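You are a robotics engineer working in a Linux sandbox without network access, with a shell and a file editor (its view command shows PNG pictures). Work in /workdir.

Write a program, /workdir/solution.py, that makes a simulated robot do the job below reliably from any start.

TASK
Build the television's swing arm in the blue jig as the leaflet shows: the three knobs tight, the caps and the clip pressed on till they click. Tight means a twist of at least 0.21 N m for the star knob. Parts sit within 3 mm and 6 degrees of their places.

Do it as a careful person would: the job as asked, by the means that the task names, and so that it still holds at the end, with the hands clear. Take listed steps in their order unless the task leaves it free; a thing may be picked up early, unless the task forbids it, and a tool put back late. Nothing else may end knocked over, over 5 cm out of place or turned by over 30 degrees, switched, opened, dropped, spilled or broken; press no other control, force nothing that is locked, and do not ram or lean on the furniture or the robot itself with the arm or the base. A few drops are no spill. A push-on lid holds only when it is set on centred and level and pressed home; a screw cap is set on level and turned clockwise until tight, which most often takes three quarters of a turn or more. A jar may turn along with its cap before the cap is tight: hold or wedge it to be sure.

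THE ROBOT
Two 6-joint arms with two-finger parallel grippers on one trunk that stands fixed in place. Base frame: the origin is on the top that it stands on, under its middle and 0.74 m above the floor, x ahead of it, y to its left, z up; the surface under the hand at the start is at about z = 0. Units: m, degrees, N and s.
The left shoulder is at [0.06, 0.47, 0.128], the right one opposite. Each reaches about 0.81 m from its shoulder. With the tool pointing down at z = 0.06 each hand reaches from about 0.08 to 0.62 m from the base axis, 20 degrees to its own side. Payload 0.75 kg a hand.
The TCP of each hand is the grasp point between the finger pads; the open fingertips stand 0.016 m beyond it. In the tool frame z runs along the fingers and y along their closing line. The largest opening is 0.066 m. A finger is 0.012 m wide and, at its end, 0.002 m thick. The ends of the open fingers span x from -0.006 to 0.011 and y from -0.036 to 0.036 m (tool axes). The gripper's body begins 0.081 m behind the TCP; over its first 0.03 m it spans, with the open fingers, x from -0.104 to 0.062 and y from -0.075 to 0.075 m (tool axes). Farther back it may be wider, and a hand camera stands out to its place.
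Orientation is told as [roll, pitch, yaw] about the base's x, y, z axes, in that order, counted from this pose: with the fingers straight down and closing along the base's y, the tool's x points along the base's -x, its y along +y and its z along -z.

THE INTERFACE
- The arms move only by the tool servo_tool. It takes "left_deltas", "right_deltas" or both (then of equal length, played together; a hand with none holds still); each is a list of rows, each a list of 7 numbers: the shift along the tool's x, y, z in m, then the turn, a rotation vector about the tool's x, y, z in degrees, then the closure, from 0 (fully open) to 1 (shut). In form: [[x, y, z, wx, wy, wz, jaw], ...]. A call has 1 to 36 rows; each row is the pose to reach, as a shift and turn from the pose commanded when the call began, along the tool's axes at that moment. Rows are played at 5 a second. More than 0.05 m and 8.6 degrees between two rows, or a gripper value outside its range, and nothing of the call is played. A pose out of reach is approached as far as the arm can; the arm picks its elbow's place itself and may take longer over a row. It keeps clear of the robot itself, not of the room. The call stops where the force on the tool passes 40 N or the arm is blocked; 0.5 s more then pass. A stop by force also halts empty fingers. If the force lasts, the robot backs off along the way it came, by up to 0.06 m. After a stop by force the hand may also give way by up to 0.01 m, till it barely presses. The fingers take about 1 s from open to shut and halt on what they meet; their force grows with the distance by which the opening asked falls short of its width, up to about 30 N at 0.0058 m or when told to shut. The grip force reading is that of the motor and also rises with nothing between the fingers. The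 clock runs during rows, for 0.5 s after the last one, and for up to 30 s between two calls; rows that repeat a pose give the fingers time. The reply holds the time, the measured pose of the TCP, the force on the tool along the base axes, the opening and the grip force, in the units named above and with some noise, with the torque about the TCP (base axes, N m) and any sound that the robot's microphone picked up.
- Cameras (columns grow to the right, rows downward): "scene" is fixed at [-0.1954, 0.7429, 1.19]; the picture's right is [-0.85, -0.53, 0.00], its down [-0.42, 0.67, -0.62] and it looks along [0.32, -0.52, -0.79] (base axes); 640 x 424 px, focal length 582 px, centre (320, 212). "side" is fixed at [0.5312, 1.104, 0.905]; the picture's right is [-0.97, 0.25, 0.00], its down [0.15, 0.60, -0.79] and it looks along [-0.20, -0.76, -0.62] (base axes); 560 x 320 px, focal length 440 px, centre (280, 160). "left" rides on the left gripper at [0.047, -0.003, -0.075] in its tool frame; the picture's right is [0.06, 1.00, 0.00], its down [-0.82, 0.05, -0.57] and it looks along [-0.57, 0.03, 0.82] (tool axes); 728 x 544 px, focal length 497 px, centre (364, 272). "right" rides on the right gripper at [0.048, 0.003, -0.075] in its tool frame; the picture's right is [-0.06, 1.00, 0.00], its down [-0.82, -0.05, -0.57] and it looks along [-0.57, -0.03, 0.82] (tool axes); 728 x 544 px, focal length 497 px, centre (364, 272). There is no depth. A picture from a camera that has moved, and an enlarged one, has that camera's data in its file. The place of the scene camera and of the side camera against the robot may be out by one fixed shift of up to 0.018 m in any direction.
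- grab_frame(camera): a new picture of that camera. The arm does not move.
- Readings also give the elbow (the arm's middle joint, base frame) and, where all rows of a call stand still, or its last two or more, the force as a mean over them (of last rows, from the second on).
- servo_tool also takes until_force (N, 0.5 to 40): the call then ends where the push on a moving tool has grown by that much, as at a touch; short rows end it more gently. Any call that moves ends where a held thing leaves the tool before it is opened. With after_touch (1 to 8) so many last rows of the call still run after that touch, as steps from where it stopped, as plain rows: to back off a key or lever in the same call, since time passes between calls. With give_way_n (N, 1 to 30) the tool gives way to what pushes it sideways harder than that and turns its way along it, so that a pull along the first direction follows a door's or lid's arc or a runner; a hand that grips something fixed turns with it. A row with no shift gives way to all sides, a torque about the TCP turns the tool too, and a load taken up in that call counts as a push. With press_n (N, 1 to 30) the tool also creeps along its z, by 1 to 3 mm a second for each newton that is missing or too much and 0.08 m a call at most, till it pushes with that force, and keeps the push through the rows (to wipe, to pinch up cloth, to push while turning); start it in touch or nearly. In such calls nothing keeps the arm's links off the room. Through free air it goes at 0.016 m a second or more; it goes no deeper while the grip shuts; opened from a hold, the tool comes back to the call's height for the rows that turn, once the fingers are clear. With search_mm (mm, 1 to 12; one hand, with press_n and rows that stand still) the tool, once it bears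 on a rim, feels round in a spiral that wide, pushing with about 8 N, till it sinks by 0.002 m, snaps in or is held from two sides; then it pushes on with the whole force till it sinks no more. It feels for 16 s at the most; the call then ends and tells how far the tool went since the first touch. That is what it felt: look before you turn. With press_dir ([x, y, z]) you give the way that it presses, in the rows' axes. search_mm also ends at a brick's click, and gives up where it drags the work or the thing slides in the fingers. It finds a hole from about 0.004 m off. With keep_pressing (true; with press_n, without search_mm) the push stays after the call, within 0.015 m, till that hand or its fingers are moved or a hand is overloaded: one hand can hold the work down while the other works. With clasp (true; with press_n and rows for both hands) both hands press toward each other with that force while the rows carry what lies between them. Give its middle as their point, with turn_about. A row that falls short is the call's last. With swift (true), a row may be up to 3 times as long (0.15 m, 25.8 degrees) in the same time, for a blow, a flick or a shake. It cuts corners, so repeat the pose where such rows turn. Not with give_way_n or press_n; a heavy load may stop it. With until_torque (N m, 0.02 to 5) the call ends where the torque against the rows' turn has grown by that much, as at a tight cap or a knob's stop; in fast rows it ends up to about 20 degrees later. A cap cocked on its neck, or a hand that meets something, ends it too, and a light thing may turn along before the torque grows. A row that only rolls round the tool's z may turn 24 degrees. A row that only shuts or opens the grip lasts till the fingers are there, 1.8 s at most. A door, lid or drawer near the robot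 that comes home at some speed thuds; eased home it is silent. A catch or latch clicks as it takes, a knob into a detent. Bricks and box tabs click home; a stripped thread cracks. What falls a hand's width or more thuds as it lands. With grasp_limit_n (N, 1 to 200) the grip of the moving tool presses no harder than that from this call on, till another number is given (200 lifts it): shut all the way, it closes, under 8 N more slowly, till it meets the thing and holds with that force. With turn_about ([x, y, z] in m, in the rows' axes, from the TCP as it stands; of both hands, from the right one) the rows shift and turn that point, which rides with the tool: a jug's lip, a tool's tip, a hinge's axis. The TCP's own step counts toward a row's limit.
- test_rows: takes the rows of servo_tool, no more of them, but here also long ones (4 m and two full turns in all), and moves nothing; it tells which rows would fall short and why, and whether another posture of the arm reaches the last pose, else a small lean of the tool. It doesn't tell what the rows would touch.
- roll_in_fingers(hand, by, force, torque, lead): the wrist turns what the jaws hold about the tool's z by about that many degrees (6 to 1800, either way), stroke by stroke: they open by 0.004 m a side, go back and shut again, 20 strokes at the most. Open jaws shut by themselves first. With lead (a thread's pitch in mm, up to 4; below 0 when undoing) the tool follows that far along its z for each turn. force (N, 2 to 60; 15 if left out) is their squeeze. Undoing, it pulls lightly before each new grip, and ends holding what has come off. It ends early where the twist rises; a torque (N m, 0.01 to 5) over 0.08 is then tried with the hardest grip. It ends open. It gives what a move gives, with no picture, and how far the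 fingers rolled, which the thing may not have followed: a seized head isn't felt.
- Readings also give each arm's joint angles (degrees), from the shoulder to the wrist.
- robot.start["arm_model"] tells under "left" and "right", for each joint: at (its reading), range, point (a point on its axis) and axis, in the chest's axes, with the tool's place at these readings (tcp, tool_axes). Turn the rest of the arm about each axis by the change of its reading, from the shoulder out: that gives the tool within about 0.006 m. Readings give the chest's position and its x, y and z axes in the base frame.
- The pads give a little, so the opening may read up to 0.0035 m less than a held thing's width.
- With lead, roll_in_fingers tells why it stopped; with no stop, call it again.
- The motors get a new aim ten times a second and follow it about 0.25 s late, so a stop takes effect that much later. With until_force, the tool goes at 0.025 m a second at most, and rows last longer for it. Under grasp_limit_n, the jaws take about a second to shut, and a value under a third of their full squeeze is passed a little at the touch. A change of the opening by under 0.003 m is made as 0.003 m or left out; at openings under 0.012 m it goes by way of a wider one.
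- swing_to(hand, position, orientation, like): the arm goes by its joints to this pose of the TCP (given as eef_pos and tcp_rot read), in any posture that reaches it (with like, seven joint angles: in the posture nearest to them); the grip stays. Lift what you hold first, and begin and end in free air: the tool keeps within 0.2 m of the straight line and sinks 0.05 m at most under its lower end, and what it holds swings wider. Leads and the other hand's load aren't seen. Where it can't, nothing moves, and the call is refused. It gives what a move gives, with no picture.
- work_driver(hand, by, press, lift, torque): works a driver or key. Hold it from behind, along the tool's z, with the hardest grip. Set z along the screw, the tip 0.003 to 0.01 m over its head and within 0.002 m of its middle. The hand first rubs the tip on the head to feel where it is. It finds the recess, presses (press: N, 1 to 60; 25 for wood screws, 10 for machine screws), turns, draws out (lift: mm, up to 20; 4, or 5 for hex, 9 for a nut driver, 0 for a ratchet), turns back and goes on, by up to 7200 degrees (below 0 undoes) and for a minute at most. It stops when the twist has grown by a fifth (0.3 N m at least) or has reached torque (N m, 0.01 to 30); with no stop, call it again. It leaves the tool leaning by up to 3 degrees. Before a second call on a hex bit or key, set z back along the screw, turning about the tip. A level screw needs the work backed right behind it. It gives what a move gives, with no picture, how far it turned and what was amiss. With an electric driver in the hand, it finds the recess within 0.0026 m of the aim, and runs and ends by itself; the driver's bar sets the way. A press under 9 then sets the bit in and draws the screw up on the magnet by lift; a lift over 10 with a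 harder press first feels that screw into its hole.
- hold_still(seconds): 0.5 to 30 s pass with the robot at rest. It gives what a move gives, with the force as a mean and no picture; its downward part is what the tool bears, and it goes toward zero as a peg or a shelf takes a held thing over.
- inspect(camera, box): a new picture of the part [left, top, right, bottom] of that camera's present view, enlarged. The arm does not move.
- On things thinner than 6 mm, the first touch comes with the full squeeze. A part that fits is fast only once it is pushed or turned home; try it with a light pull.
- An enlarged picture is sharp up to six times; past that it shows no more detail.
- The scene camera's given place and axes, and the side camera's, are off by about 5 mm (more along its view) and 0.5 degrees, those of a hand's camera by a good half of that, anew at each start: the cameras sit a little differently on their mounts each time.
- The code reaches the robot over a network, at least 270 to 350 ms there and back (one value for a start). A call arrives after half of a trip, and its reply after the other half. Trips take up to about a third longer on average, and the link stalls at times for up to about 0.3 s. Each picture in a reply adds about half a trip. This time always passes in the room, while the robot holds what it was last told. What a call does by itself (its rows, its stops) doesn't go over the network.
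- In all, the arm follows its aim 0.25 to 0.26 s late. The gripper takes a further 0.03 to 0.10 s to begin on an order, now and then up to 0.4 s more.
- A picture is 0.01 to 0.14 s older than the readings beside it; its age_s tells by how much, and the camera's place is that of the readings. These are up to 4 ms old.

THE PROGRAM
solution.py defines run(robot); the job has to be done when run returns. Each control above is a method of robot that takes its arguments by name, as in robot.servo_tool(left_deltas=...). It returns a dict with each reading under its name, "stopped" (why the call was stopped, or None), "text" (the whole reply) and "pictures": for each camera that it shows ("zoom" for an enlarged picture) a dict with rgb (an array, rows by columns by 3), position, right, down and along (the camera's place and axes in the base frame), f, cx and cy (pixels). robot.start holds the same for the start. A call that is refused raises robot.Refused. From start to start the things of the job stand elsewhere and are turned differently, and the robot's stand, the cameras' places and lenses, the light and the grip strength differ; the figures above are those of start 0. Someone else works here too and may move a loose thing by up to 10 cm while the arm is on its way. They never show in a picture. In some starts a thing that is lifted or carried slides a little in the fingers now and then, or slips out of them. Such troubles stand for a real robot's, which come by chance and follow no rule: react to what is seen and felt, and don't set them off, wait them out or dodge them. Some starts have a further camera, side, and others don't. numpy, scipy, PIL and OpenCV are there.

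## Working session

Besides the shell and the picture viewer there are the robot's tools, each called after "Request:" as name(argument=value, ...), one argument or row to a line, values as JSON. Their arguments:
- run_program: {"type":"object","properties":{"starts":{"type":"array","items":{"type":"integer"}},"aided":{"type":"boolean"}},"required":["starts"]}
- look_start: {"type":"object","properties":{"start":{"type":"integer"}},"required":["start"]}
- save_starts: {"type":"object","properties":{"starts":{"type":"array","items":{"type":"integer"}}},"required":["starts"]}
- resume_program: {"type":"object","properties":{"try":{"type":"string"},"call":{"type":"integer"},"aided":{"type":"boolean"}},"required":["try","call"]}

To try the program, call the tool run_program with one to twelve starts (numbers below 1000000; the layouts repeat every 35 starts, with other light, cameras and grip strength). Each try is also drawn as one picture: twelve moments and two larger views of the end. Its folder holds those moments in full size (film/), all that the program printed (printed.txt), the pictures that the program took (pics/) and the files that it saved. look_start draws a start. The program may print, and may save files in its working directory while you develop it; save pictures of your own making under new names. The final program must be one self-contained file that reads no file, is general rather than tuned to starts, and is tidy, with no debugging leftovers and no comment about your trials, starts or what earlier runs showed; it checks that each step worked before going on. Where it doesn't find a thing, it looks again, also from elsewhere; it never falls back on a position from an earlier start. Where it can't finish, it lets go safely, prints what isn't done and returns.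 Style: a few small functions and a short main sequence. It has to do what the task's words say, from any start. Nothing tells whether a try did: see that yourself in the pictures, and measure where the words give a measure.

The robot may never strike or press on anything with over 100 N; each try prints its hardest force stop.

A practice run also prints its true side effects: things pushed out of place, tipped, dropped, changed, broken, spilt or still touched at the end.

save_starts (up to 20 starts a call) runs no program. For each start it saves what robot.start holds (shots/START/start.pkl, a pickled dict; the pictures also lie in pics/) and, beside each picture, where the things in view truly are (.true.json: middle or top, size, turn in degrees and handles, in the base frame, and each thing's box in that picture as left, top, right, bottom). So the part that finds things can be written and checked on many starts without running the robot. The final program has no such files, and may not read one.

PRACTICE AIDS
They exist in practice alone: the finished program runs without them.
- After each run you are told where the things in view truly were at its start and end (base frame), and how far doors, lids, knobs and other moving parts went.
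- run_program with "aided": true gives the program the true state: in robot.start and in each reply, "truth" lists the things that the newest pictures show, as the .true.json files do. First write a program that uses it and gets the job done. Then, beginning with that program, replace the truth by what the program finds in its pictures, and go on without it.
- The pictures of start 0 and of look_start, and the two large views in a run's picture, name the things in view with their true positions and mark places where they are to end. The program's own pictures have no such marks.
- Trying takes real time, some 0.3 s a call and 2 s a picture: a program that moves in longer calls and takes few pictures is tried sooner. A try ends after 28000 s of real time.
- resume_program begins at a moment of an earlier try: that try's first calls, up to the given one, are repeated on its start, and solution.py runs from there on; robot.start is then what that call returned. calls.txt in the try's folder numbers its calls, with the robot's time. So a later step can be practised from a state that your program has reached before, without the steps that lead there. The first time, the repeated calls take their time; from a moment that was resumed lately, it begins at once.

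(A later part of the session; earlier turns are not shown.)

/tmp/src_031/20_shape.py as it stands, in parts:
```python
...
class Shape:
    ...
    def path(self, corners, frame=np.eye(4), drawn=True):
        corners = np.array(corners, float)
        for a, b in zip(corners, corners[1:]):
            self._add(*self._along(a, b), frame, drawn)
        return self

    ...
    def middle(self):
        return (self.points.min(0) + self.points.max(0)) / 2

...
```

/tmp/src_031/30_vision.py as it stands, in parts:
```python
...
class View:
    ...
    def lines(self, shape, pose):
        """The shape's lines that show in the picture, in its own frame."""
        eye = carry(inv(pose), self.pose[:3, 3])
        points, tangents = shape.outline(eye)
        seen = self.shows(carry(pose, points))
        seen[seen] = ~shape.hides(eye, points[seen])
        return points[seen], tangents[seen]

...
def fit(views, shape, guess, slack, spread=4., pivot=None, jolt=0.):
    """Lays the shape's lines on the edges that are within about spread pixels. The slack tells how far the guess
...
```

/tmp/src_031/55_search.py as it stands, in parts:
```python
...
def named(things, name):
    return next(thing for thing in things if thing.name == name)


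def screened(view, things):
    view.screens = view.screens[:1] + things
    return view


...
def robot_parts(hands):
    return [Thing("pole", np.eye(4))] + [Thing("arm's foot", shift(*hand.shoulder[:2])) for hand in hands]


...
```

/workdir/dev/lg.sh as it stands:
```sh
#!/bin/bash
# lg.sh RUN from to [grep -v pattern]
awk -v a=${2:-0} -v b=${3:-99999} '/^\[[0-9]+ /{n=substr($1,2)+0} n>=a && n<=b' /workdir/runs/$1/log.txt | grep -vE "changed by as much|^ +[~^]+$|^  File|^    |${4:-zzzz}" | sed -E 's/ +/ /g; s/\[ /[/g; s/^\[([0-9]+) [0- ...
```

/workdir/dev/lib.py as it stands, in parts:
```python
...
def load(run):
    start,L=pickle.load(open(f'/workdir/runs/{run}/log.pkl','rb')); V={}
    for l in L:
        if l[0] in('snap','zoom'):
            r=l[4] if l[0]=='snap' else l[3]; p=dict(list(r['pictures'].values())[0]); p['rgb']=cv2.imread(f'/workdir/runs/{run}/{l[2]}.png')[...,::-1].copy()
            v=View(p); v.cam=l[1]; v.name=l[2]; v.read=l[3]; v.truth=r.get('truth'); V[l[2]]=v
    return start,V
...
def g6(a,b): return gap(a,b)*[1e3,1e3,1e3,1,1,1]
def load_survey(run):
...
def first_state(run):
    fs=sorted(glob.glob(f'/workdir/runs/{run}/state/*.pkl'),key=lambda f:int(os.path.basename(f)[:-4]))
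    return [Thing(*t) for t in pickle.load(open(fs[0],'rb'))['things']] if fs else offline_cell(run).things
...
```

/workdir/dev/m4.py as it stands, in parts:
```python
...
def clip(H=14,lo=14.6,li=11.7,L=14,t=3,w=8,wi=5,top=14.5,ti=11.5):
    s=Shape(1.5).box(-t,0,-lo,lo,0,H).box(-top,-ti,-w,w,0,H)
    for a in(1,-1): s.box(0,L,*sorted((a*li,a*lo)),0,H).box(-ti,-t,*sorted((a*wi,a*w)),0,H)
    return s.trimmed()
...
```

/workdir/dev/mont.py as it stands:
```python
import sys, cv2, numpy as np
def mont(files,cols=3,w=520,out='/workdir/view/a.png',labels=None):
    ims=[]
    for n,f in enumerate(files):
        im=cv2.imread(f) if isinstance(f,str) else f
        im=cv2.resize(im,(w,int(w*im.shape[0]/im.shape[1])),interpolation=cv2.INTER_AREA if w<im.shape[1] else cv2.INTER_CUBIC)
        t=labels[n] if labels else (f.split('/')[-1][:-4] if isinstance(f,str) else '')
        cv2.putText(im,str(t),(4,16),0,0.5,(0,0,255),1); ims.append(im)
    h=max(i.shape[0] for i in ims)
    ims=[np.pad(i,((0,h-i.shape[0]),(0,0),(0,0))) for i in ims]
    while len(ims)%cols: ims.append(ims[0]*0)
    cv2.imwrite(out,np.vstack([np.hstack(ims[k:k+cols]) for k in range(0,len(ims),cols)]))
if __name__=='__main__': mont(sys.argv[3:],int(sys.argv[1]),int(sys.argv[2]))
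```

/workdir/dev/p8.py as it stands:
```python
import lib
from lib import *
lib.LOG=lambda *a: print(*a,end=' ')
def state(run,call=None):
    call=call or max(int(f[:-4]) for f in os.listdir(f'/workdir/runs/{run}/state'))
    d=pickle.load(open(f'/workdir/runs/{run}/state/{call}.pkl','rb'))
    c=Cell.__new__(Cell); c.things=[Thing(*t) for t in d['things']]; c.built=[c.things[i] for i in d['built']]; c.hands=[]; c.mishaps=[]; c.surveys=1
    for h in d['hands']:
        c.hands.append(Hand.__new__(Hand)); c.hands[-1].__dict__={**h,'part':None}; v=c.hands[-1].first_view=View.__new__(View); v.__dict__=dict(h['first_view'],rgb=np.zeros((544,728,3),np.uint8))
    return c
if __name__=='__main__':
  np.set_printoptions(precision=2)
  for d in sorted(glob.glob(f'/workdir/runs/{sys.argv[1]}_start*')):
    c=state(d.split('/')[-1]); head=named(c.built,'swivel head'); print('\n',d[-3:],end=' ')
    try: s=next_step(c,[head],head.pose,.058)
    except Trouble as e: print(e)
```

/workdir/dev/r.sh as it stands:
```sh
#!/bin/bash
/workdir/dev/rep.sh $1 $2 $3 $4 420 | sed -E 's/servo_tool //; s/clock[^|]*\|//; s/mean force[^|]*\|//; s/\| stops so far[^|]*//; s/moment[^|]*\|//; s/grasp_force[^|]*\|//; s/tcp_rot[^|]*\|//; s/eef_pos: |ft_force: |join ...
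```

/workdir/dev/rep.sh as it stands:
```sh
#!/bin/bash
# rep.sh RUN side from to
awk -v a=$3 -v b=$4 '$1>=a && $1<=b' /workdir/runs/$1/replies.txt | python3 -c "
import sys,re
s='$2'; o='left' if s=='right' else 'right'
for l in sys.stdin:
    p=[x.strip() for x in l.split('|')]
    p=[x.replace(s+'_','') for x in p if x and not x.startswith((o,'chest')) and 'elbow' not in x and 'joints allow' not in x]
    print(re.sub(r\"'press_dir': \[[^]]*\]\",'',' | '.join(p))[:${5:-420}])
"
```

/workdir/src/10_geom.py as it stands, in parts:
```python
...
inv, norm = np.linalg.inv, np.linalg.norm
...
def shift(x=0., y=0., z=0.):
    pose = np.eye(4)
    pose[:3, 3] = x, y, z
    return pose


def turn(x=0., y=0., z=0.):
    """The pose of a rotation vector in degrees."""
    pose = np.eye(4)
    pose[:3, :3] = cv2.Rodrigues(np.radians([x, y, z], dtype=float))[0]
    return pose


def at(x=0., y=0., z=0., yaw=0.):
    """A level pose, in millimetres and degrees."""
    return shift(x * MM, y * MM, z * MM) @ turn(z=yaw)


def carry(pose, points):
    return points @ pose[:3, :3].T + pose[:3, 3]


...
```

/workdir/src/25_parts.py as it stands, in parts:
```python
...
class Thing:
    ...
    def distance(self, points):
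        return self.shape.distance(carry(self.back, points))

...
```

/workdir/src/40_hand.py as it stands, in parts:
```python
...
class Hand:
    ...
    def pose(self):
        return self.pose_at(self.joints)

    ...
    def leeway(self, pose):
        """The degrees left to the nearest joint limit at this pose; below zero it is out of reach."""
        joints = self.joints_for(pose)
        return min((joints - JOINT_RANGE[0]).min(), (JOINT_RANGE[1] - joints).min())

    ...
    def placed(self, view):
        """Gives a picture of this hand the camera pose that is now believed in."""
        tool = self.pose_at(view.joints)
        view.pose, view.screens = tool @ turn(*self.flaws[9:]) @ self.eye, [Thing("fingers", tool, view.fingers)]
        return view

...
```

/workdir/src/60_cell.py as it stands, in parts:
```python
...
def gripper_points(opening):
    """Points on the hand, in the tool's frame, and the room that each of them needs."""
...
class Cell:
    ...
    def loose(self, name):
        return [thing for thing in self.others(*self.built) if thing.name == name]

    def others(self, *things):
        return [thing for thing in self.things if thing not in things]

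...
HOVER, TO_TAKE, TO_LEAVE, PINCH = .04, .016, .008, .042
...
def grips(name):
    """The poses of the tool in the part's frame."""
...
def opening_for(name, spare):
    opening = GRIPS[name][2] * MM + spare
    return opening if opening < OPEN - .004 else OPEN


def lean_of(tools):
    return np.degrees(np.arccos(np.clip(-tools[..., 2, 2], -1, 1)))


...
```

View /workdir/view/a.png

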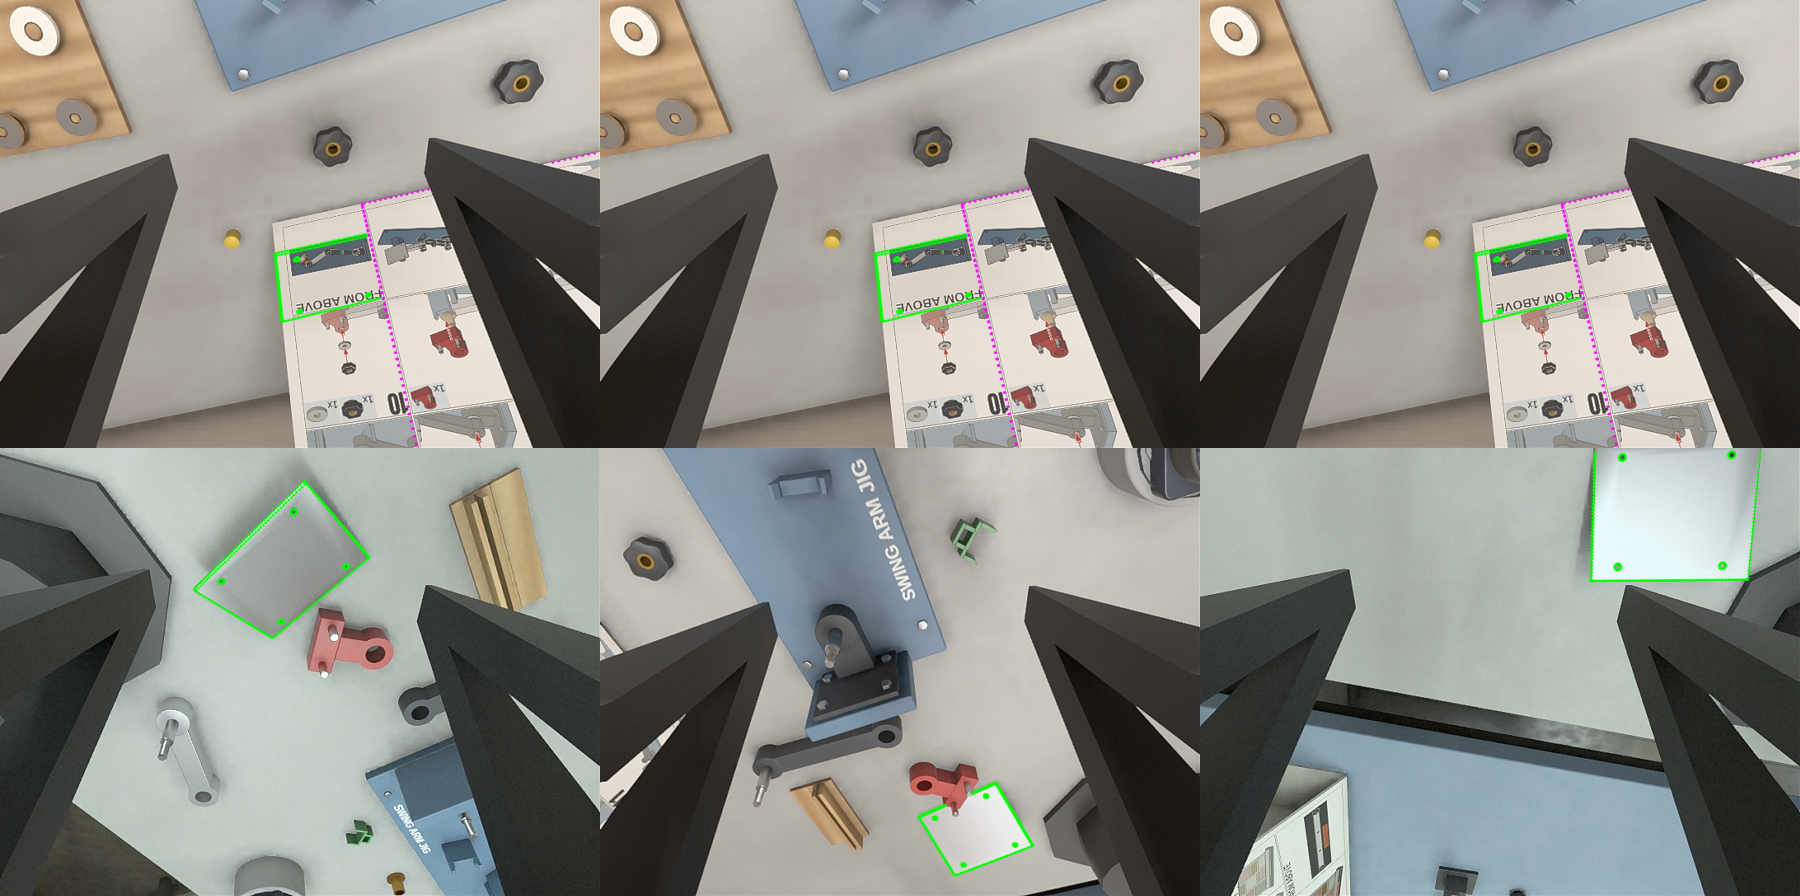

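```bash
cd /workdir/dev; cat > v15.py <<'E'
import lib
from lib import *
for d in sorted(glob.glob('/workdir/runs/0[23]*_start*')):
    run=d.split('/')[-1]
    if not glob.glob(d+'/state/*.pkl'): continue
    st=first_state(run)
    lf=named(st,'leaflet'); jig=named(st,'jig'); k=int(run.split('start')[1]); print(k%35,run,g6(np.eye(4),inv(jig.pose)@lf.pose).round(0), lf.pose[:2,3].round(3), g6(np.eye(4),lf.pose)[5].round(1), 'jig',g6(np.eye(4),jig.pose)[[0,1,5]].round(0))
E
python3 v15.py | sort -n | awk '{print}' | head -150
```

```text
0 031_start0 [146. 211.   2.   0.  -1.  82.] [ 0.549 -0.042] -7.5 jig [338. 104. -90.]
1 025_start1 [ 99. 207.   3.   1.  -1.  90.] [0.546 0.055] 0.6 jig [338. 153. -90.]
1 029_start1 [ 99. 207.   3.   1.  -1.  90.] [0.546 0.055] 0.5 jig [338. 153. -90.]
2 025_start2 [139. 211.   4.   1.  -1.  94.] [0.55  0.067] 3.6 jig [339. 206. -90.]
2 032_start37 [139. 211.   3.   1.  -1.  94.] [0.55  0.067] 3.6 jig [339. 206. -90.]
3 028_start3 [142. 220.   1.   0.  -1.  90.] [ 0.558 -0.136] -0.3 jig [338.   7. -90.]
3 033_start38 [142. 220.   2.   0.  -1.  90.] [ 0.558 -0.137] -0.2 jig [338.   6. -90.]
4 025_start4 [254. 216.   3.  -0.   0.  92.] [ 0.555 -0.049] 2.0 jig [338. 205. -90.]
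4 033_start39 [254. 216.   3.  -0.  -0.  92.] [ 0.555 -0.05 ] 2.1 jig [338. 204. -90.]
5 033_start40 [ 40. 202.   3.  -1.   0.  87.] [0.49  0.014] -3.1 jig [288.  53. -90.]
6 025_start6 [108. 219.  -2.   2.   1.  91.] [0.558 0.046] 1.1 jig [339. 155. -90.]
6 031_start6 [ 98. 214.   3.   1.  -1.  89.] [0.554 0.057] -0.8 jig [339. 155. -90.]
7 021_start7 [146. 216.   2.   0.  -1.  91.] [0.504 0.06 ] 0.8 jig [288. 205. -90.]
7 023_start7 [146. 216.   2.   0.  -1.  91.] [0.504 0.06 ] 0.8 jig [288. 205. -90.]
7 033_start42 [146. 216.   3.   0.  -1.  91.] [0.503 0.06 ] 0.8 jig [288. 206. -90.]
8 029_start8 [133. 217.   2.   0.  -1.  91.] [0.555 0.073] 1.3 jig [338. 206. -90.]
9 024_start9 [122. 219.   3.   1.  -1.  91.] [0.558 0.082] 0.7 jig [338. 204. -90.]
10 025_start10 [211. 220.   4.  -0.  -0.  88.] [ 0.559 -0.005] -1.8 jig [339. 206. -90.]
10 033_start45 [211. 220.   3.   0.  -0.  88.] [ 0.558 -0.004] -1.7 jig [339. 207. -90.]
11 024_start11 [ 17. 215.   1.   1.  -1.  89.] [0.551 0.188] -0.7 jig [336. 205. -90.]
11 031_start11 [ 17. 214.   2.   1.  -0.  89.] [0.55  0.188] -0.7 jig [336. 205. -90.]
12 033_start47 [147. 210.  -1.   1.  -2.  90.] [ 0.499 -0.19 ] 0.2 jig [289. -44. -90.]
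13 024_start13 [ 28. 200.   4.  -0.   0.  89.] [0.536 0.175] -0.0 jig [335. 201. -89.]
13 033_start48 [ 28. 201.   2.  -0.  -0.  89.] [0.537 0.175] -0.1 jig [336. 201. -89.]
14 031_start14 [109. 226.  -2.   1.  -0.  88.] [0.564 0.197] -1.8 jig [338. 306. -90.]
15 024_start15 [142. 220.   2.  -1.  -0.  92.] [ 0.558 -0.034] 1.5 jig [339. 109. -90.]
15 033_start50 [142. 220.   2.  -0.  -0.  92.] [ 0.558 -0.036] 1.8 jig [339. 108. -90.]
16 025_start16 [115. 189.   3.   1.  -0.  89.] [ 0.528 -0.01 ] -0.5 jig [339. 105. -90.]
16 031_start16 [115. 188.   3.   0.  -0.  89.] [ 0.527 -0.01 ] -0.4 jig [339. 105. -90.]
17 024_start17 [116. 229.   2.   1.  -0.  91.] [0.567 0.09 ] 0.8 jig [338. 205. -90.]
17 033_start52 [115. 229.   3.   0.  -0.  91.] [0.567 0.09 ] 0.8 jig [338. 204. -90.]
18 025_start18 [123. 238.  -6.   2.  -1.  90.] [0.575 0.181] 0.3 jig [337. 304. -90.]
19 024_start19 [171. 224.   2.   0.  -1.  94.] [0.563 0.034] 3.6 jig [339. 206. -90.]
20 024_start20 [117. 209.   3.  -0.  -1.  88.] [0.547 0.04 ] -2.7 jig [339. 158. -90.]
21 031_start21 [145. 215.   4.  -0.   0.  88.] [ 0.554 -0.042] -2.1 jig [338. 101. -90.]
23 024_start23 [151. 219.   5.  -0.  -0.  90.] [ 0.558 -0.148] -0.2 jig [338.   3. -90.]
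24 030_start24 [231. 184.   6.  -2.   3.  78.] [0.522 0.071] -11.9 jig [338. 302. -90.]
24 031_start24 [229. 182.   5.  -1.   2.  77.] [0.52  0.073] -13.0 jig [338. 302. -90.]
25 031_start25 [125. 226.  -1.   0.  -1.  90.] [0.562 0.179] 0.7 jig [336. 303. -90.]
26 024_start26 [154. 224.   3.   1.  -1.  93.] [0.564 0.053] 3.2 jig [340. 207. -90.]
26 033_start61 [154. 225.   2.   1.  -1.  93.] [0.565 0.053] 3.3 jig [340. 207. -90.]
27 024_start27 [138. 227.  -2.   1.  -0.  95.] [ 0.565 -0.034] 5.1 jig [339. 105. -90.]
28 031_start28 [222. 192.   3.  -0.  -0.  93.] [ 0.531 -0.067] 3.1 jig [340. 155. -90.]
29 025_start29 [ 46. 217.   2.  -0.   0.  87.] [0.555 0.159] -2.6 jig [338. 205. -90.]
30 031_start30 [130. 223.   2.   1.  -1.  87.] [0.56  0.075] -2.8 jig [337. 204. -90.]
31 025_start31 [135. 209.   3.   1.  -1.  90.] [0.498 0.021] 0.0 jig [288. 155. -90.]
31 033_start66 [135. 208.   4.  -0.  -0.  90.] [0.497 0.019] 0.1 jig [289. 154. -90.]
32 031_start32 [174. 215.  -3.   3.  -1.  91.] [0.554 0.131] 0.7 jig [338. 304. -90.]
33 031_start33 [148. 204.   3.   1.  -1.  82.] [0.541 0.158] -8.1 jig [337. 305. -90.]
34 025_start34 [134. 198.  -0.   0.  -0.  97.] [ 0.536 -0.028] 7.5 jig [338. 105. -90.]
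34 033_start69 [138. 195.   4.  -0.   1.  98.] [ 0.533 -0.032] 7.7 jig [338. 106. -90.]
```

```bash
cd /workdir/dev; cat > v16.py <<'E'
import lib
from lib import *
def load_views(run):
    hands,V,truth=load_survey(run); d=pickle.load(open(sorted(glob.glob(f'/workdir/runs/{run}/state/*.pkl'),key=lambda f:int(os.path.basename(f)[:-4]))[0],'rb'))
    for h,e in zip(hands,d['hands']): h.flaws,h.eye,h.cast=e['flaws'],e['eye'],e['cast']; h.shoulder=e['shoulder']; [h.placed(v) for v in V[h]]
    for h,e in zip(hands,d['hands']):
        for v in V[h]:
            if 'first_view' in e: v.f=e['first_view']['f']; v.centre=e['first_view']['centre']
    return hands,sum(V.values(),[]),[Thing(*t) for t in d['things']],truth
if __name__=='__main__':
  for run in sys.argv[1:]:
    hands,views,st,truth=load_views(run); jig=named(st,'jig'); lf=named(st,'leaflet'); t=time.time()
    views=[screened(v,[jig,*robot_parts(hands)]) for v in views]
    ns=[len(v.lines(lf.shape,lf.pose)[0]) for v in views]
    sc=[]
    for y in range(-120,121,20):
        p,s=fit(views,lf.shape,lf.pose@at(0,y),(20,20,2,.5,1,3),8); sc.append((int(g6(np.eye(4),inv(jig.pose)@p)[0]),round(float(s),2)))
    print(run,round(time.time()-t),views[0].f,[n for n in ns if n>8],sc,flush=True)
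E
python3 v16.py 033_start40 033_start39 033_start48 033_start45 031_start24 031_start11 031_start28 033_start38
```

```text
033_start40 3 497.0 [78, 105, 97, 14, 105, 104, 84, 92, 12, 107] [(158, 0.51), (135, 0.66), (119, 0.62), (100, 0.53), (79, 0.53), (64, 0.49), (39, 0.62), (21, 0.45), (0, 0.42), (-19, 0.36), (-41, 0.52), (-56, 0.34), (-79, 0.33)]
033_start39 3 497.0 [84, 67, 91, 99, 60, 79, 79, 63] [(378, 0.4), (345, 0.51), (337, 0.39), (316, 0.48), (292, 0.46), (269, 0.56), (254, 0.93), (246, 0.63), (211, 0.53), (200, 0.52), (166, 0.6), (164, 0.61), (137, 0.42)]
033_start48 3 497.0 [86, 22, 94, 57, 79, 9, 57, 87, 145, 35, 75] [(149, 0.38), (126, 0.36), (112, 0.42), (89, 0.44), (64, 0.45), (44, 0.49), (28, 0.81), (17, 0.65), (-15, 0.53), (-26, 0.52), (-59, 0.53), (-62, 0.52), (-88, 0.44)]
033_start45 3 497.0 [94, 77, 86, 75, 92, 74, 87, 82] [(329, 0.35), (301, 0.56), (292, 0.44), (273, 0.56), (248, 0.53), (220, 0.63), (211, 0.85), (201, 0.63), (167, 0.53), (156, 0.5), (123, 0.54), (115, 0.35), (93, 0.37)]
031_start24 3 497.0 [73, 100, 84, 98, 97, 109, 111, 165] [(348, 0.1), (329, 0.12), (314, 0.17), (288, 0.18), (265, 0.18), (248, 0.2), (228, 0.26), (212, 0.21), (192, 0.21), (169, 0.18), (150, 0.16), (128, 0.19), (112, 0.15)]
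031_start11 3 497.0 [85, 13, 88, 74, 67, 38, 99, 169, 54, 88] [(136, 0.39), (114, 0.41), (94, 0.39), (77, 0.47), (51, 0.45), (32, 0.53), (16, 0.84), (6, 0.64), (-23, 0.55), (-38, 0.52), (-71, 0.54), (-74, 0.55), (-101, 0.42)]
031_start28 3 497.0 [90, 108, 100, 10, 153, 9, 65, 86, 78, 78] [(342, 0.34), (312, 0.46), (303, 0.37), (284, 0.41), (262, 0.34), (232, 0.56), (222, 0.78), (213, 0.59), (178, 0.45), (167, 0.43), (134, 0.5), (129, 0.4), (105, 0.39)]
033_start38 3 497.0 [93, 158, 12, 121, 79, 24, 78, 94, 69, 45] [(261, 0.4), (232, 0.52), (230, 0.53), (203, 0.53), (179, 0.47), (156, 0.53), (142, 0.84), (126, 0.49), (100, 0.47), (86, 0.45), (53, 0.54), (51, 0.54), (25, 0.45)]
```

```bash
cd /workdir; dev/lg.sh 033_start48 838 875 | cut -c1-220; echo; dev/lg.sh 033_start61 917 940 | cut -c1-220; dev/r.sh 033_start61 right 918 935
```

```text
839 a_stack 0.7473 [3.1 1.5 -0.4 -0.3 -0.4 1.2]
839 b_sits 0.8944 [-0.1 -0.1 0.8 -0.6 0.9 0.2] [0.89, 0.89, 0.89]
839 SAVED 18 built
839 TROUBLE no hand can bring the clip to its place
839 TROUBLE no hand can bring the clip to its place
839 TROUBLE no hand can bring the clip to its place
839 step clip right -9.62 [0.449 -0.013 0.007] 4.9716 [0.17 0. 0.008] 5.0 [77.199 38.283 73.356 0.318 72.144 19.438]
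844 a_take 0.5425 [-0.1 0.7 2. 0. -0. 0.1]
846 STOPPED  the force on the tool passed its limit at 40 N (the readings are from after the stop)
847 stage [-2.3 5.3 32.8 2. -0.6 1.2]
848 STOPPED  the force on the tool passed its limit at 40 N (the readings are from after the stop)
849 again [2.5 10.1 34.1 2.7 -1.8 0.2]
850 STOPPED  the force on the tool passed its limit at 40 N (the readings are from after the stop)
851 again [2.8 10.6 32.7 2.9 -1.4 -0.6]
851 missed [3.3 11.3 32.7 3.3 -1.7 -0.6]
851 TROUBLE the right hand does not get at the clip
851 step clip right -9.45 [0.449 -0.013 0.009] 10.0039 [0.17 -0. 0.008] 10.0 [74.917 29.487 89.532 7.545 53.218 -47.062]
855 a_take 0.6512 [-2. -1. -0.5 -0. -0.2 -0.2]
857 stage [1.4 0.3 13.2 0.5 -0.4 -0.2]
860 width 0.03 [0.6 -1.1 -2.4 -0.2 0.1 -0.4]
864 a_held 0.6098 [-1.1 -0. 0.4 -0.1 -0.8 -0.2]
866 stage [0.2 0.3 5.5 -0.1 -0.1 -0. ]
867 laid [0.6 1.5 -0. 0.4 -0.2 0. ]
869 step clip left -4.13 [0.17 -0. 0.008] 55.0 [0.21 0.03 0.013] 35.0 [-80.684 18.933 114.906 46.58 35.363 87.507]
874 a_take 0.7157 [-0.3 4.1 0.1 -0.2 0.2 -0. ]

917 eased [321.89 137.728 92.083] [-1.5 1.3 3.2]
917 snaps 1 0.0 [0.5 -0.6 11.2 0.8 -0.4 3.2]
918 SAVED 19 built
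918 step swivel head right -0.56 final [0.354 -0.027 0.099] 0.0 [0.354 -0.027 0.099] 0.0 [56.267 38.602 52.789 -0.529 89.248 17.785]
918 vantage [(0, 0, 1.08)]
922 a_stack 0.614 [-2.9 0.9 0.1 0.7 0.6 4. ]
922 askew 3.9603
922 TRUE swivel head [0.335, -0.044, 0.119] -134.0 tilt 0 [0.099, 0.139] 
925 STOPPED  the force on the tool passed its limit at 40 N (the readings are from after the stop)
926 stage [-7.6 6.6 40.5 3.8 -1.9 0.5]
927 STOPPED  the force on the tool passed its limit at 40 N (the readings are from after the stop)
928 again [-7.4 6.7 40.5 3.8 -2. 0.5]
929 STOPPED  the force on the tool passed its limit at 40 N (the readings are from after the stop)
930 again [-7.4 6.7 40.6 3.7 -2.1 0.5]
930 missed [-7.3 6.8 40.6 4.1 -2.4 0.5]
930 Traceback (most recent call last):
<run_path>.Trouble: the right hand does not get at the swivel head

918 {'left5}  [0.3004 -0.4504 0.2605] |  [0.8 -0.1 0.7] |  0.0 |  [4.6 -21.9 0.0 105.9 0.0 96.2 6.0]
919 {'left19}  [0.3004 -0.4504 0.2605] |  [0.7 0.3 0.8] |  0.0 |  [4.6 -21.9 0.0 105.9 0.0 96.2 6.0]
920 {21}  [0.3906 -0.095 0.203] |  [-15.7 -19.3 -10.1] |  0.0 |  [48.6 31.7 0.0 48.5 -0.1 101.0 16.1]
921 {4}  [0.3578 -0.0315 0.1737] |  [-16.1 -24.4 -9.1] |  0.0 |  [55.9 40.7 0.0 38.4 -0.1 102.5 17.4]
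922 grab_frame {'camera': 'right'} taken
923 {7}  [0.3545 -0.0263 0.1573] |  [16.2 22.6 11.6] |  0.0 |  [56.2 39.6 0.0 43.6 0.5 97.5 14.2]
924 {9}  [0.3459 -0.0213 0.1585] |  [7.9 21.0 21.2] |  0.0492 |  [57.1 35.5 0.0 50.6 1.1 91.1 13.7]
925 {9}  [0.3455 -0.0212 0.1587] |  [-5.1 -7.8 -0.7] |  0.0498 |  [57.2 35.1 0.0 51.3 1.0 90.3 13.6] | stopped in row 6 (right hand): the force on the tool passed its lim
926 {9}  [0.3462 -0.0216 0.1587] |  [3.0 14.1 35.5] |  0.0492 |  [57.1 34.1 0.0 53.1 0.9 88.6 14.1] 
927 {8}  [0.346 -0.0212 0.1587] |  [-0.7 -0.7 2.9] |  0.0498 |  [57.2 34.2 0.0 52.9 0.8 88.7 14.2] | stopped in row 8 (right hand): the force on the tool passed its limit
928 {10}  [0.3464 -0.0215 0.1587] |  [-15.4 -14.3 13.8] |  0.0492 |  [57.1 34.2 0.0 53.0 0.8 88.6 14.2] 
929 {8}  [0.3461 -0.0212 0.1587] |  [-4.5 -5.2 0.0] |  0.0498 |  [57.2 34.3 0.0 52.7 0.7 88.8 14.2] | stopped in row 8 (right hand): the force on the tool passed its limi
930 {10}  [0.3464 -0.0215 0.1588] |  [-15.2 -15.5 13.6] |  0.0492 |  [57.2 34.2 0.0 52.9 0.7 88.7 14.1] 
931 {21}  [0.347 -0.4019 0.2562] |  [12.3 3.6 5.5] |  0.0502 |  [15.0 -10.8 0.0 96.7 -2.4 96.1 9.7] 
932 {4}  [0.3043 -0.4471 0.2533] |  [11.1 2.9 5.5] |  0.0502 |  [7.6 -19.8 0.0 105.6 -2.8 96.6 9.1] 
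```

```bash
cd /workdir/dev; cat > p9.py <<'E'
import lib
from lib import *
from p8 import state
c=state('033_start48',839); clip=c.loose('clip')[0]; print(g6(np.eye(4),clip.pose), clip.middle)
for t in c.things:
    if norm(t.middle-clip.middle)<.25: print(t.name,t.middle.round(3))
points,needs=gripper_points(opening_for('clip',TO_TAKE))
for yaw in (0,180):
  for g in grips('clip'):
    tool=clip.pose@turn(z=yaw)@g
    if lean_of(tool)<66 and abs(tool[2,1])<.4:
      for h in c.hands:
        if h.leeway(tool)>0:
            ways=[tool, shift(z=.04) @ tool, tool @ shift(z=-.04)]; P=np.concatenate([carry(w,points) for w in ways]); N=np.tile(needs,3)
            r={t.name:round((t.distance(P)-N).min()*1e3) for t in c.others(clip)}
            print(yaw,h.side,round(lean_of(tool)),tool[:2,2].round(2),round(h.leeway(tool)),{k:v for k,v in r.items() if v<4})
E
python3 p9.py; python3 - <<'E'
import sys; sys.path.insert(0,'/workdir/dev')
from mont import mont
import glob
mont([sorted(glob.glob('/workdir/runs/031_start24/film/*'))[0],sorted(glob.glob('/workdir/runs/033_start48/film/*'))[0],'/workdir/runs/033_start48/dbg/844a_take.jpg'],3,640)
E
```

```text
[449.2315 -13.2338   6.8508   3.013   90.005   -3.4741] [ 0.4494 -0.0132  0.0069]
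jig [0.323 0.071 0.055]
nylon washer [0.336 0.201 0.035]
bush [0.336 0.201 0.048]
long arm [0.319 0.133 0.075]
steel washer [0.336 0.201 0.064]
nylon washer [0.303 0.065 0.064]
bush [0.303 0.065 0.078]
short arm [0.327 0.016 0.105]
steel washer [ 0.352 -0.033  0.123]
nylon washer [ 0.352 -0.033  0.094]
swivel head [ 0.336 -0.047  0.118]
clip [ 0.449 -0.013  0.007]
cap [ 0.329 -0.078  0.135]
cap [ 0.304 -0.049  0.135]
bush [ 0.352 -0.033  0.107]
knob [ 0.352 -0.033  0.134]
knob [0.303 0.065 0.104]
steel washer [0.303 0.065 0.094]
plate [ 0.313 -0.066  0.13 ]
0 left 65 [ 0.9  -0.07] 18 {'jig': -12, 'nylon washer': -7, 'bush': -13, 'long arm': -13, 'steel washer': -10, 'knob': -7, 'short arm': -16, 'swivel head': -17, 'cap': -3, 'plate': -9}
0 right 65 [ 0.9  -0.07] 15 {'jig': -12, 'nylon washer': -7, 'bush': -13, 'long arm': -13, 'steel washer': -10, 'knob': -7, 'short arm': -16, 'swivel head': -17, 'cap': -3, 'plate': -9}
0 left 60 [ 0.86 -0.06] 19 {'jig': -12, 'nylon washer': -7, 'bush': -14, 'long arm': -11, 'steel washer': -4, 'knob': -12, 'short arm': -17, 'swivel head': -16, 'cap': -10, 'plate': -14}
0 right 60 [ 0.86 -0.06] 16 {'jig': -12, 'nylon washer': -7, 'bush': -14, 'long arm': -11, 'steel washer': -4, 'knob': -12, 'short arm': -17, 'swivel head': -16, 'cap': -10, 'plate': -14}
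0 left 55 [ 0.82 -0.06] 20 {'jig': -12, 'nylon washer': -9, 'bush': -13, 'long arm': -4, 'steel washer': -4, 'knob': -7, 'short arm': -16, 'swivel head': -16, 'cap': -6, 'plate': -13}
0 right 55 [ 0.82 -0.06] 18 {'jig': -12, 'nylon washer': -9, 'bush': -13, 'long arm': -4, 'steel washer': -4, 'knob': -7, 'short arm': -16, 'swivel head': -16, 'cap': -6, 'plate': -13}
0 left 50 [ 0.76 -0.06] 21 {'jig': -9, 'nylon washer': -6, 'bush': -13, 'long arm': -4, 'steel washer': -9, 'knob': -7, 'short arm': -15, 'swivel head': -17, 'cap': -8, 'plate': -11}
0 right 50 [ 0.76 -0.06] 18 {'jig': -9, 'nylon washer': -6, 'bush': -13, 'long arm': -4, 'steel washer': -9, 'knob': -7, 'short arm': -15, 'swivel head': -17, 'cap': -8, 'plate': -11}
0 left 45 [ 0.7  -0.05] 21 {'jig': -11, 'nylon washer': -9, 'bush': -10, 'long arm': 0, 'steel washer': 1, 'knob': -12, 'short arm': -18, 'swivel head': -17, 'cap': -10, 'plate': -12}
0 right 45 [ 0.7  -0.05] 19 {'jig': -11, 'nylon washer': -9, 'bush': -10, 'long arm': 0, 'steel washer': 1, 'knob': -12, 'short arm': -18, 'swivel head': -17, 'cap': -10, 'plate': -12}
0 left 40 [ 0.64 -0.05] 20 {'jig': -11, 'nylon washer': -6, 'bush': -12, 'knob': -1, 'short arm': -14, 'swivel head': -14, 'cap': -6, 'plate': -10}
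0 right 40 [ 0.64 -0.05] 19 {'jig': -11, 'nylon washer': -6, 'bush': -12, 'knob': -1, 'short arm': -14, 'swivel head': -14, 'cap': -6, 'plate': -10}
0 left 35 [ 0.57 -0.05] 20 {'jig': -7, 'nylon washer': -7, 'bush': -9, 'short arm': -17, 'swivel head': -15, 'cap': -8, 'plate': -12}
0 right 35 [ 0.57 -0.05] 19 {'jig': -7, 'nylon washer': -7, 'bush': -9, 'short arm': -17, 'swivel head': -15, 'cap': -8, 'plate': -12}
0 left 30 [ 0.5  -0.04] 18 {'jig': -8, 'nylon washer': -9, 'bush': -12, 'short arm': -17, 'swivel head': -16, 'plate': -6}
0 right 30 [ 0.5  -0.04] 18 {'jig': -8, 'nylon washer': -9, 'bush': -12, 'short arm': -17, 'swivel head': -16, 'plate': -6}
0 left 25 [ 0.42 -0.04] 17 {'jig': -7, 'nylon washer': -7, 'bush': -10, 'short arm': -11, 'swivel head': -14, 'plate': 1}
0 right 25 [ 0.42 -0.04] 17 {'jig': -7, 'nylon washer': -7, 'bush': -10, 'short arm': -11, 'swivel head': -14, 'plate': 1}
0 left 20 [ 0.34 -0.03] 14 {'jig': -5, 'nylon washer': -4, 'bush': -9, 'short arm': -17, 'swivel head': -11}
0 right 20 [ 0.34 -0.03] 15 {'jig': -5, 'nylon washer': -4, 'bush': -9, 'short arm': -17, 'swivel head': -11}
0 left 15 [ 0.26 -0.02] 11 {'jig': 1, 'nylon washer': -4, 'bush': -11, 'short arm': -9, 'swivel head': -17}
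0 right 15 [ 0.26 -0.02] 13 {'jig': 1, 'nylon washer': -4, 'bush': -11, 'short arm': -9, 'swivel head': -17}
0 left 10 [ 0.17 -0.02] 5 {'nylon washer': -6, 'bush': -4, 'short arm': -2, 'swivel head': -11}
0 right 10 [ 0.17 -0.02] 10 {'nylon washer': -6, 'bush': -4, 'short arm': -2, 'swivel head': -11}
0 right 5 [ 0.09 -0.01] 5 {'nylon washer': 2, 'swivel head': -2}
0 right 5 [ 0.09 -0.01] 7 {'jig': -7, 'nylon washer': -2, 'bush': -5, 'short arm': -2, 'swivel head': -9}
0 left 10 [ 0.17 -0.02] 7 {'jig': -7, 'nylon washer': -7, 'bush': -9, 'short arm': -10, 'swivel head': -12, 'cap': -3, 'plate': -5}
0 right 10 [ 0.17 -0.02] 11 {'jig': -7, 'nylon washer': -7, 'bush': -9, 'short arm': -10, 'swivel head': -12, 'cap': -3, 'plate': -5}
0 left 15 [ 0.26 -0.02] 12 {'jig': -9, 'nylon washer': -6, 'bush': -5, 'short arm': -16, 'swivel head': -17, 'cap': -3, 'plate': -6}
0 right 15 [ 0.26 -0.02] 13 {'jig': -9, 'nylon washer': -6, 'bush': -5, 'short arm': -16, 'swivel head': -17, 'cap': -3, 'plate': -6}
0 left 20 [ 0.34 -0.03] 15 {'jig': -10, 'nylon washer': -5, 'bush': -9, 'short arm': -16, 'swivel head': -15, 'cap': -3, 'plate': -7}
0 right 20 [ 0.34 -0.03] 16 {'jig': -10, 'nylon washer': -5, 'bush': -9, 'short arm': -16, 'swivel head': -15, 'cap': -3, 'plate': -7}
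0 left 25 [ 0.42 -0.04] 17 {'jig': -9, 'nylon washer': -7, 'bush': -13, 'short arm': -15, 'swivel head': -18, 'cap': -3, 'plate': -7}
0 right 25 [ 0.42 -0.04] 17 {'jig': -9, 'nylon washer': -7, 'bush': -13, 'short arm': -15, 'swivel head': -18, 'cap': -3, 'plate': -7}
0 left 30 [ 0.5  -0.04] 19 {'jig': -10, 'nylon washer': -4, 'bush': -10, 'short arm': -15, 'swivel head': -15, 'cap': -4, 'plate': -10}
0 right 30 [ 0.5  -0.04] 18 {'jig': -10, 'nylon washer': -4, 'bush': -10, 'short arm': -15, 'swivel head': -15, 'cap': -4, 'plate': -10}
0 left 35 [ 0.57 -0.05] 20 {'jig': -12, 'nylon washer': -8, 'bush': -12, 'knob': 3, 'short arm': -17, 'swivel head': -14, 'cap': -9, 'plate': -15}
0 right 35 [ 0.57 -0.05] 19 {'jig': -12, 'nylon washer': -8, 'bush': -12, 'knob': 3, 'short arm': -17, 'swivel head': -14, 'cap': -9, 'plate': -15}
0 left 40 [ 0.64 -0.05] 21 {'jig': -10, 'nylon washer': -8, 'bush': -9, 'long arm': 0, 'steel washer': 1, 'knob': -8, 'short arm': -16, 'swivel head': -17, 'cap': -9, 'plate': -10}
0 right 40 [ 0.64 -0.05] 19 {'jig': -10, 'nylon washer': -8, 'bush': -9, 'long arm': 0, 'steel washer': 1, 'knob': -8, 'short arm': -16, 'swivel head': -17, 'cap': -9, 'plate': -10}
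0 left 45 [ 0.7  -0.05] 21 {'jig': -11, 'nylon washer': -5, 'bush': -12, 'long arm': -4, 'steel washer': -4, 'knob': -7, 'short arm': -14, 'swivel head': -14, 'cap': -10, 'plate': -14}
0 right 45 [ 0.7  -0.05] 19 {'jig': -11, 'nylon washer': -5, 'bush': -12, 'long arm': -4, 'steel washer': -4, 'knob': -7, 'short arm': -14, 'swivel head': -14, 'cap': -10, 'plate': -14}
0 left 50 [ 0.76 -0.06] 21 {'jig': -12, 'nylon washer': -9, 'bush': -12, 'long arm': -4, 'steel washer': -4, 'knob': -11, 'short arm': -17, 'swivel head': -17, 'cap': -6, 'plate': -9}
0 right 50 [ 0.76 -0.06] 18 {'jig': -12, 'nylon washer': -9, 'bush': -12, 'long arm': -4, 'steel washer': -4, 'knob': -11, 'short arm': -17, 'swivel head': -17, 'cap': -6, 'plate': -9}
0 left 55 [ 0.82 -0.06] 20 {'jig': -12, 'nylon washer': -6, 'bush': -14, 'long arm': -8, 'steel washer': -8, 'knob': -9, 'short arm': -15, 'swivel head': -18, 'cap': -8, 'plate': -15}
0 right 55 [ 0.82 -0.06] 17 {'jig': -12, 'nylon washer': -6, 'bush': -14, 'long arm': -8, 'steel washer': -8, 'knob': -9, 'short arm': -15, 'swivel head': -18, 'cap': -8, 'plate': -15}
0 left 60 [ 0.86 -0.06] 19 {'jig': -13, 'nylon washer': -8, 'bush': -13, 'long arm': -16, 'steel washer': -7, 'knob': -6, 'short arm': -16, 'swivel head': -15, 'cap': -6, 'plate': -12}
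0 right 60 [ 0.86 -0.06] 16 {'jig': -13, 'nylon washer': -8, 'bush': -13, 'long arm': -16, 'steel washer': -7, 'knob': -6, 'short arm': -16, 'swivel head': -15, 'cap': -6, 'plate': -12}
0 left 65 [ 0.9  -0.07] 18 {'jig': -13, 'nylon washer': -5, 'bush': -7, 'long arm': -14, 'steel washer': -1, 'knob': -11, 'short arm': -17, 'swivel head': -16, 'cap': -3, 'plate': -10}
0 right 65 [ 0.9  -0.07] 15 {'jig': -13, 'nylon washer': -5, 'bush': -7, 'long arm': -14, 'steel washer': -1, 'knob': -11, 'short arm': -17, 'swivel head': -16, 'cap': -3, 'plate': -10}
180 right 5 [ 0.09 -0.01] 7 {'jig': -7, 'nylon washer': -2, 'bush': -5, 'short arm': -2, 'swivel head': -9}
180 left 10 [ 0.17 -0.02] 7 {'jig': -7, 'nylon washer': -7, 'bush': -9, 'short arm': -10, 'swivel head': -12, 'cap': -3, 'plate': -5}
180 right 10 [ 0.17 -0.02] 11 {'jig': -7, 'nylon washer': -7, 'bush': -9, 'short arm': -10, 'swivel head': -12, 'cap': -3, 'plate': -5}
180 left 15 [ 0.26 -0.02] 12 {'jig': -9, 'nylon washer': -6, 'bush': -5, 'short arm': -16, 'swivel head': -17, 'cap': -3, 'plate': -6}
180 right 15 [ 0.26 -0.02] 13 {'jig': -9, 'nylon washer': -6, 'bush': -5, 'short arm': -16, 'swivel head': -17, 'cap': -3, 'plate': -6}
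180 left 20 [ 0.34 -0.03] 15 {'jig': -10, 'nylon washer': -5, 'bush': -9, 'short arm': -16, 'swivel head': -15, 'cap': -3, 'plate': -7}
180 right 20 [ 0.34 -0.03] 16 {'jig': -10, 'nylon washer': -5, 'bush': -9, 'short arm': -16, 'swivel head': -15, 'cap': -3, 'plate': -7}
180 left 25 [ 0.42 -0.04] 17 {'jig': -9, 'nylon washer': -7, 'bush': -13, 'short arm': -15, 'swivel head': -18, 'cap': -3, 'plate': -7}
180 right 25 [ 0.42 -0.04] 17 {'jig': -9, 'nylon washer': -7, 'bush': -13, 'short arm': -15, 'swivel head': -18, 'cap': -3, 'plate': -7}
180 left 30 [ 0.5  -0.04] 19 {'jig': -10, 'nylon washer': -4, 'bush': -10, 'short arm': -15, 'swivel head': -15, 'cap': -4, 'plate': -10}
180 right 30 [ 0.5  -0.04] 18 {'jig': -10, 'nylon washer': -4, 'bush': -10, 'short arm': -15, 'swivel head': -15, 'cap': -4, 'plate': -10}
180 left 35 [ 0.57 -0.05] 20 {'jig': -12, 'nylon washer': -8, 'bush': -12, 'knob': 3, 'short arm': -17, 'swivel head': -14, 'cap': -9, 'plate': -15}
180 right 35 [ 0.57 -0.05] 19 {'jig': -12, 'nylon washer': -8, 'bush': -12, 'knob': 3, 'short arm': -17, 'swivel head': -14, 'cap': -9, 'plate': -15}
180 left 40 [ 0.64 -0.05] 21 {'jig': -10, 'nylon washer': -8, 'bush': -9, 'long arm': 0, 'steel washer': 1, 'knob': -8, 'short arm': -16, 'swivel head': -17, 'cap': -9, 'plate': -10}
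180 right 40 [ 0.64 -0.05] 19 {'jig': -10, 'nylon washer': -8, 'bush': -9, 'long arm': 0, 'steel washer': 1, 'knob': -8, 'short arm': -16, 'swivel head': -17, 'cap': -9, 'plate': -10}
180 left 45 [ 0.7  -0.05] 21 {'jig': -11, 'nylon washer': -5, 'bush': -12, 'long arm': -4, 'steel washer': -4, 'knob': -7, 'short arm': -14, 'swivel head': -14, 'cap': -10, 'plate': -14}
180 right 45 [ 0.7  -0.05] 19 {'jig': -11, 'nylon washer': -5, 'bush': -12, 'long arm': -4, 'steel washer': -4, 'knob': -7, 'short arm': -14, 'swivel head': -14, 'cap': -10, 'plate': -14}
180 left 50 [ 0.76 -0.06] 21 {'jig': -12, 'nylon washer': -9, 'bush': -12, 'long arm': -4, 'steel washer': -4, 'knob': -11, 'short arm': -17, 'swivel head': -17, 'cap': -6, 'plate': -9}
180 right 50 [ 0.76 -0.06] 18 {'jig': -12, 'nylon washer': -9, 'bush': -12, 'long arm': -4, 'steel washer': -4, 'knob': -11, 'short arm': -17, 'swivel head': -17, 'cap': -6, 'plate': -9}
180 left 55 [ 0.82 -0.06] 20 {'jig': -12, 'nylon washer': -6, 'bush': -14, 'long arm': -8, 'steel washer': -8, 'knob': -9, 'short arm': -15, 'swivel head': -18, 'cap': -8, 'plate': -15}
180 right 55 [ 0.82 -0.06] 17 {'jig': -12, 'nylon washer': -6, 'bush': -14, 'long arm': -8, 'steel washer': -8, 'knob': -9, 'short arm': -15, 'swivel head': -18, 'cap': -8, 'plate': -15}
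180 left 60 [ 0.86 -0.06] 19 {'jig': -13, 'nylon washer': -8, 'bush': -13, 'long arm': -16, 'steel washer': -7, 'knob': -6, 'short arm': -16, 'swivel head': -15, 'cap': -6, 'plate': -12}
180 right 60 [ 0.86 -0.06] 16 {'jig': -13, 'nylon washer': -8, 'bush': -13, 'long arm': -16, 'steel washer': -7, 'knob': -6, 'short arm': -16, 'swivel head': -15, 'cap': -6, 'plate': -12}
180 left 65 [ 0.9  -0.07] 18 {'jig': -13, 'nylon washer': -5, 'bush': -7, 'long arm': -14, 'steel washer': -1, 'knob': -11, 'short arm': -17, 'swivel head': -16, 'cap': -3, 'plate': -10}
180 right 65 [ 0.9  -0.07] 15 {'jig': -13, 'nylon washer': -5, 'bush': -7, 'long arm': -14, 'steel washer': -1, 'knob': -11, 'short arm': -17, 'swivel head': -16, 'cap': -3, 'plate': -10}
180 left 65 [ 0.9  -0.07] 18 {'jig': -12, 'nylon washer': -7, 'bush': -13, 'long arm': -13, 'steel washer': -10, 'knob': -7, 'short arm': -16, 'swivel head': -17, 'cap': -3, 'plate': -9}
180 right 65 [ 0.9  -0.07] 15 {'jig': -12, 'nylon washer': -7, 'bush': -13, 'long arm': -13, 'steel washer': -10, 'knob': -7, 'short arm': -16, 'swivel head': -17, 'cap': -3, 'plate': -9}
180 left 60 [ 0.86 -0.06] 19 {'jig': -12, 'nylon washer': -7, 'bush': -14, 'long arm': -11, 'steel washer': -4, 'knob': -12, 'short arm': -17, 'swivel head': -16, 'cap': -10, 'plate': -14}
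180 right 60 [ 0.86 -0.06] 16 {'jig': -12, 'nylon washer': -7, 'bush': -14, 'long arm': -11, 'steel washer': -4, 'knob': -12, 'short arm': -17, 'swivel head': -16, 'cap': -10, 'plate': -14}
180 left 55 [ 0.82 -0.06] 20 {'jig': -12, 'nylon washer': -9, 'bush': -13, 'long arm': -4, 'steel washer': -4, 'knob': -7, 'short arm': -16, 'swivel head': -16, 'cap': -6, 'plate': -13}
180 right 55 [ 0.82 -0.06] 18 {'jig': -12, 'nylon washer': -9, 'bush': -13, 'long arm': -4, 'steel washer': -4, 'knob': -7, 'short arm': -16, 'swivel head': -16, 'cap': -6, 'plate': -13}
180 left 50 [ 0.76 -0.06] 21 {'jig': -9, 'nylon washer': -6, 'bush': -13, 'long arm': -4, 'steel washer': -9, 'knob': -7, 'short arm': -15, 'swivel head': -17, 'cap': -8, 'plate': -11}
180 right 50 [ 0.76 -0.06] 18 {'jig': -9, 'nylon washer': -6, 'bush': -13, 'long arm': -4, 'steel washer': -9, 'knob': -7, 'short arm': -15, 'swivel head': -17, 'cap': -8, 'plate': -11}
180 left 45 [ 0.7  -0.05] 21 {'jig': -11, 'nylon washer': -9, 'bush': -10, 'long arm': 0, 'steel washer': 1, 'knob': -12, 'short arm': -18, 'swivel head': -17, 'cap': -10, 'plate': -12}
180 right 45 [ 0.7  -0.05] 19 {'jig': -11, 'nylon washer': -9, 'bush': -10, 'long arm': 0, 'steel washer': 1, 'knob': -12, 'short arm': -18, 'swivel head': -17, 'cap': -10, 'plate': -12}
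180 left 40 [ 0.64 -0.05] 20 {'jig': -11, 'nylon washer': -6, 'bush': -12, 'knob': -1, 'short arm': -14, 'swivel head': -14, 'cap': -6, 'plate': -10}
180 right 40 [ 0.64 -0.05] 19 {'jig': -11, 'nylon washer': -6, 'bush': -12, 'knob': -1, 'short arm': -14, 'swivel head': -14, 'cap': -6, 'plate': -10}
180 left 35 [ 0.57 -0.05] 20 {'jig': -7, 'nylon washer': -7, 'bush': -9, 'short arm': -17, 'swivel head': -15, 'cap': -8, 'plate': -12}
180 right 35 [ 0.57 -0.05] 19 {'jig': -7, 'nylon washer': -7, 'bush': -9, 'short arm': -17, 'swivel head': -15, 'cap': -8, 'plate': -12}
180 left 30 [ 0.5  -0.04] 18 {'jig': -8, 'nylon washer': -9, 'bush': -12, 'short arm': -17, 'swivel head': -16, 'plate': -6}
180 right 30 [ 0.5  -0.04] 18 {'jig': -8, 'nylon washer': -9, 'bush': -12, 'short arm': -17, 'swivel head': -16, 'plate': -6}
180 left 25 [ 0.42 -0.04] 17 {'jig': -7, 'nylon washer': -7, 'bush': -10, 'short arm': -11, 'swivel head': -14, 'plate': 1}
180 right 25 [ 0.42 -0.04] 17 {'jig': -7, 'nylon washer': -7, 'bush': -10, 'short arm': -11, 'swivel head': -14, 'plate': 1}
180 left 20 [ 0.34 -0.03] 14 {'jig': -5, 'nylon washer': -4, 'bush': -9, 'short arm': -17, 'swivel head': -11}
180 right 20 [ 0.34 -0.03] 15 {'jig': -5, 'nylon washer': -4, 'bush': -9, 'short arm': -17, 'swivel head': -11}
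180 left 15 [ 0.26 -0.02] 11 {'jig': 1, 'nylon washer': -4, 'bush': -11, 'short arm': -9, 'swivel head': -17}
180 right 15 [ 0.26 -0.02] 13 {'jig': 1, 'nylon washer': -4, 'bush': -11, 'short arm': -9, 'swivel head': -17}
180 left 10 [ 0.17 -0.02] 5 {'nylon washer': -6, 'bush': -4, 'short arm': -2, 'swivel head': -11}
180 right 10 [ 0.17 -0.02] 10 {'nylon washer': -6, 'bush': -4, 'short arm': -2, 'swivel head': -11}
180 right 5 [ 0.09 -0.01] 5 {'nylon washer': 2, 'swivel head': -2}
```

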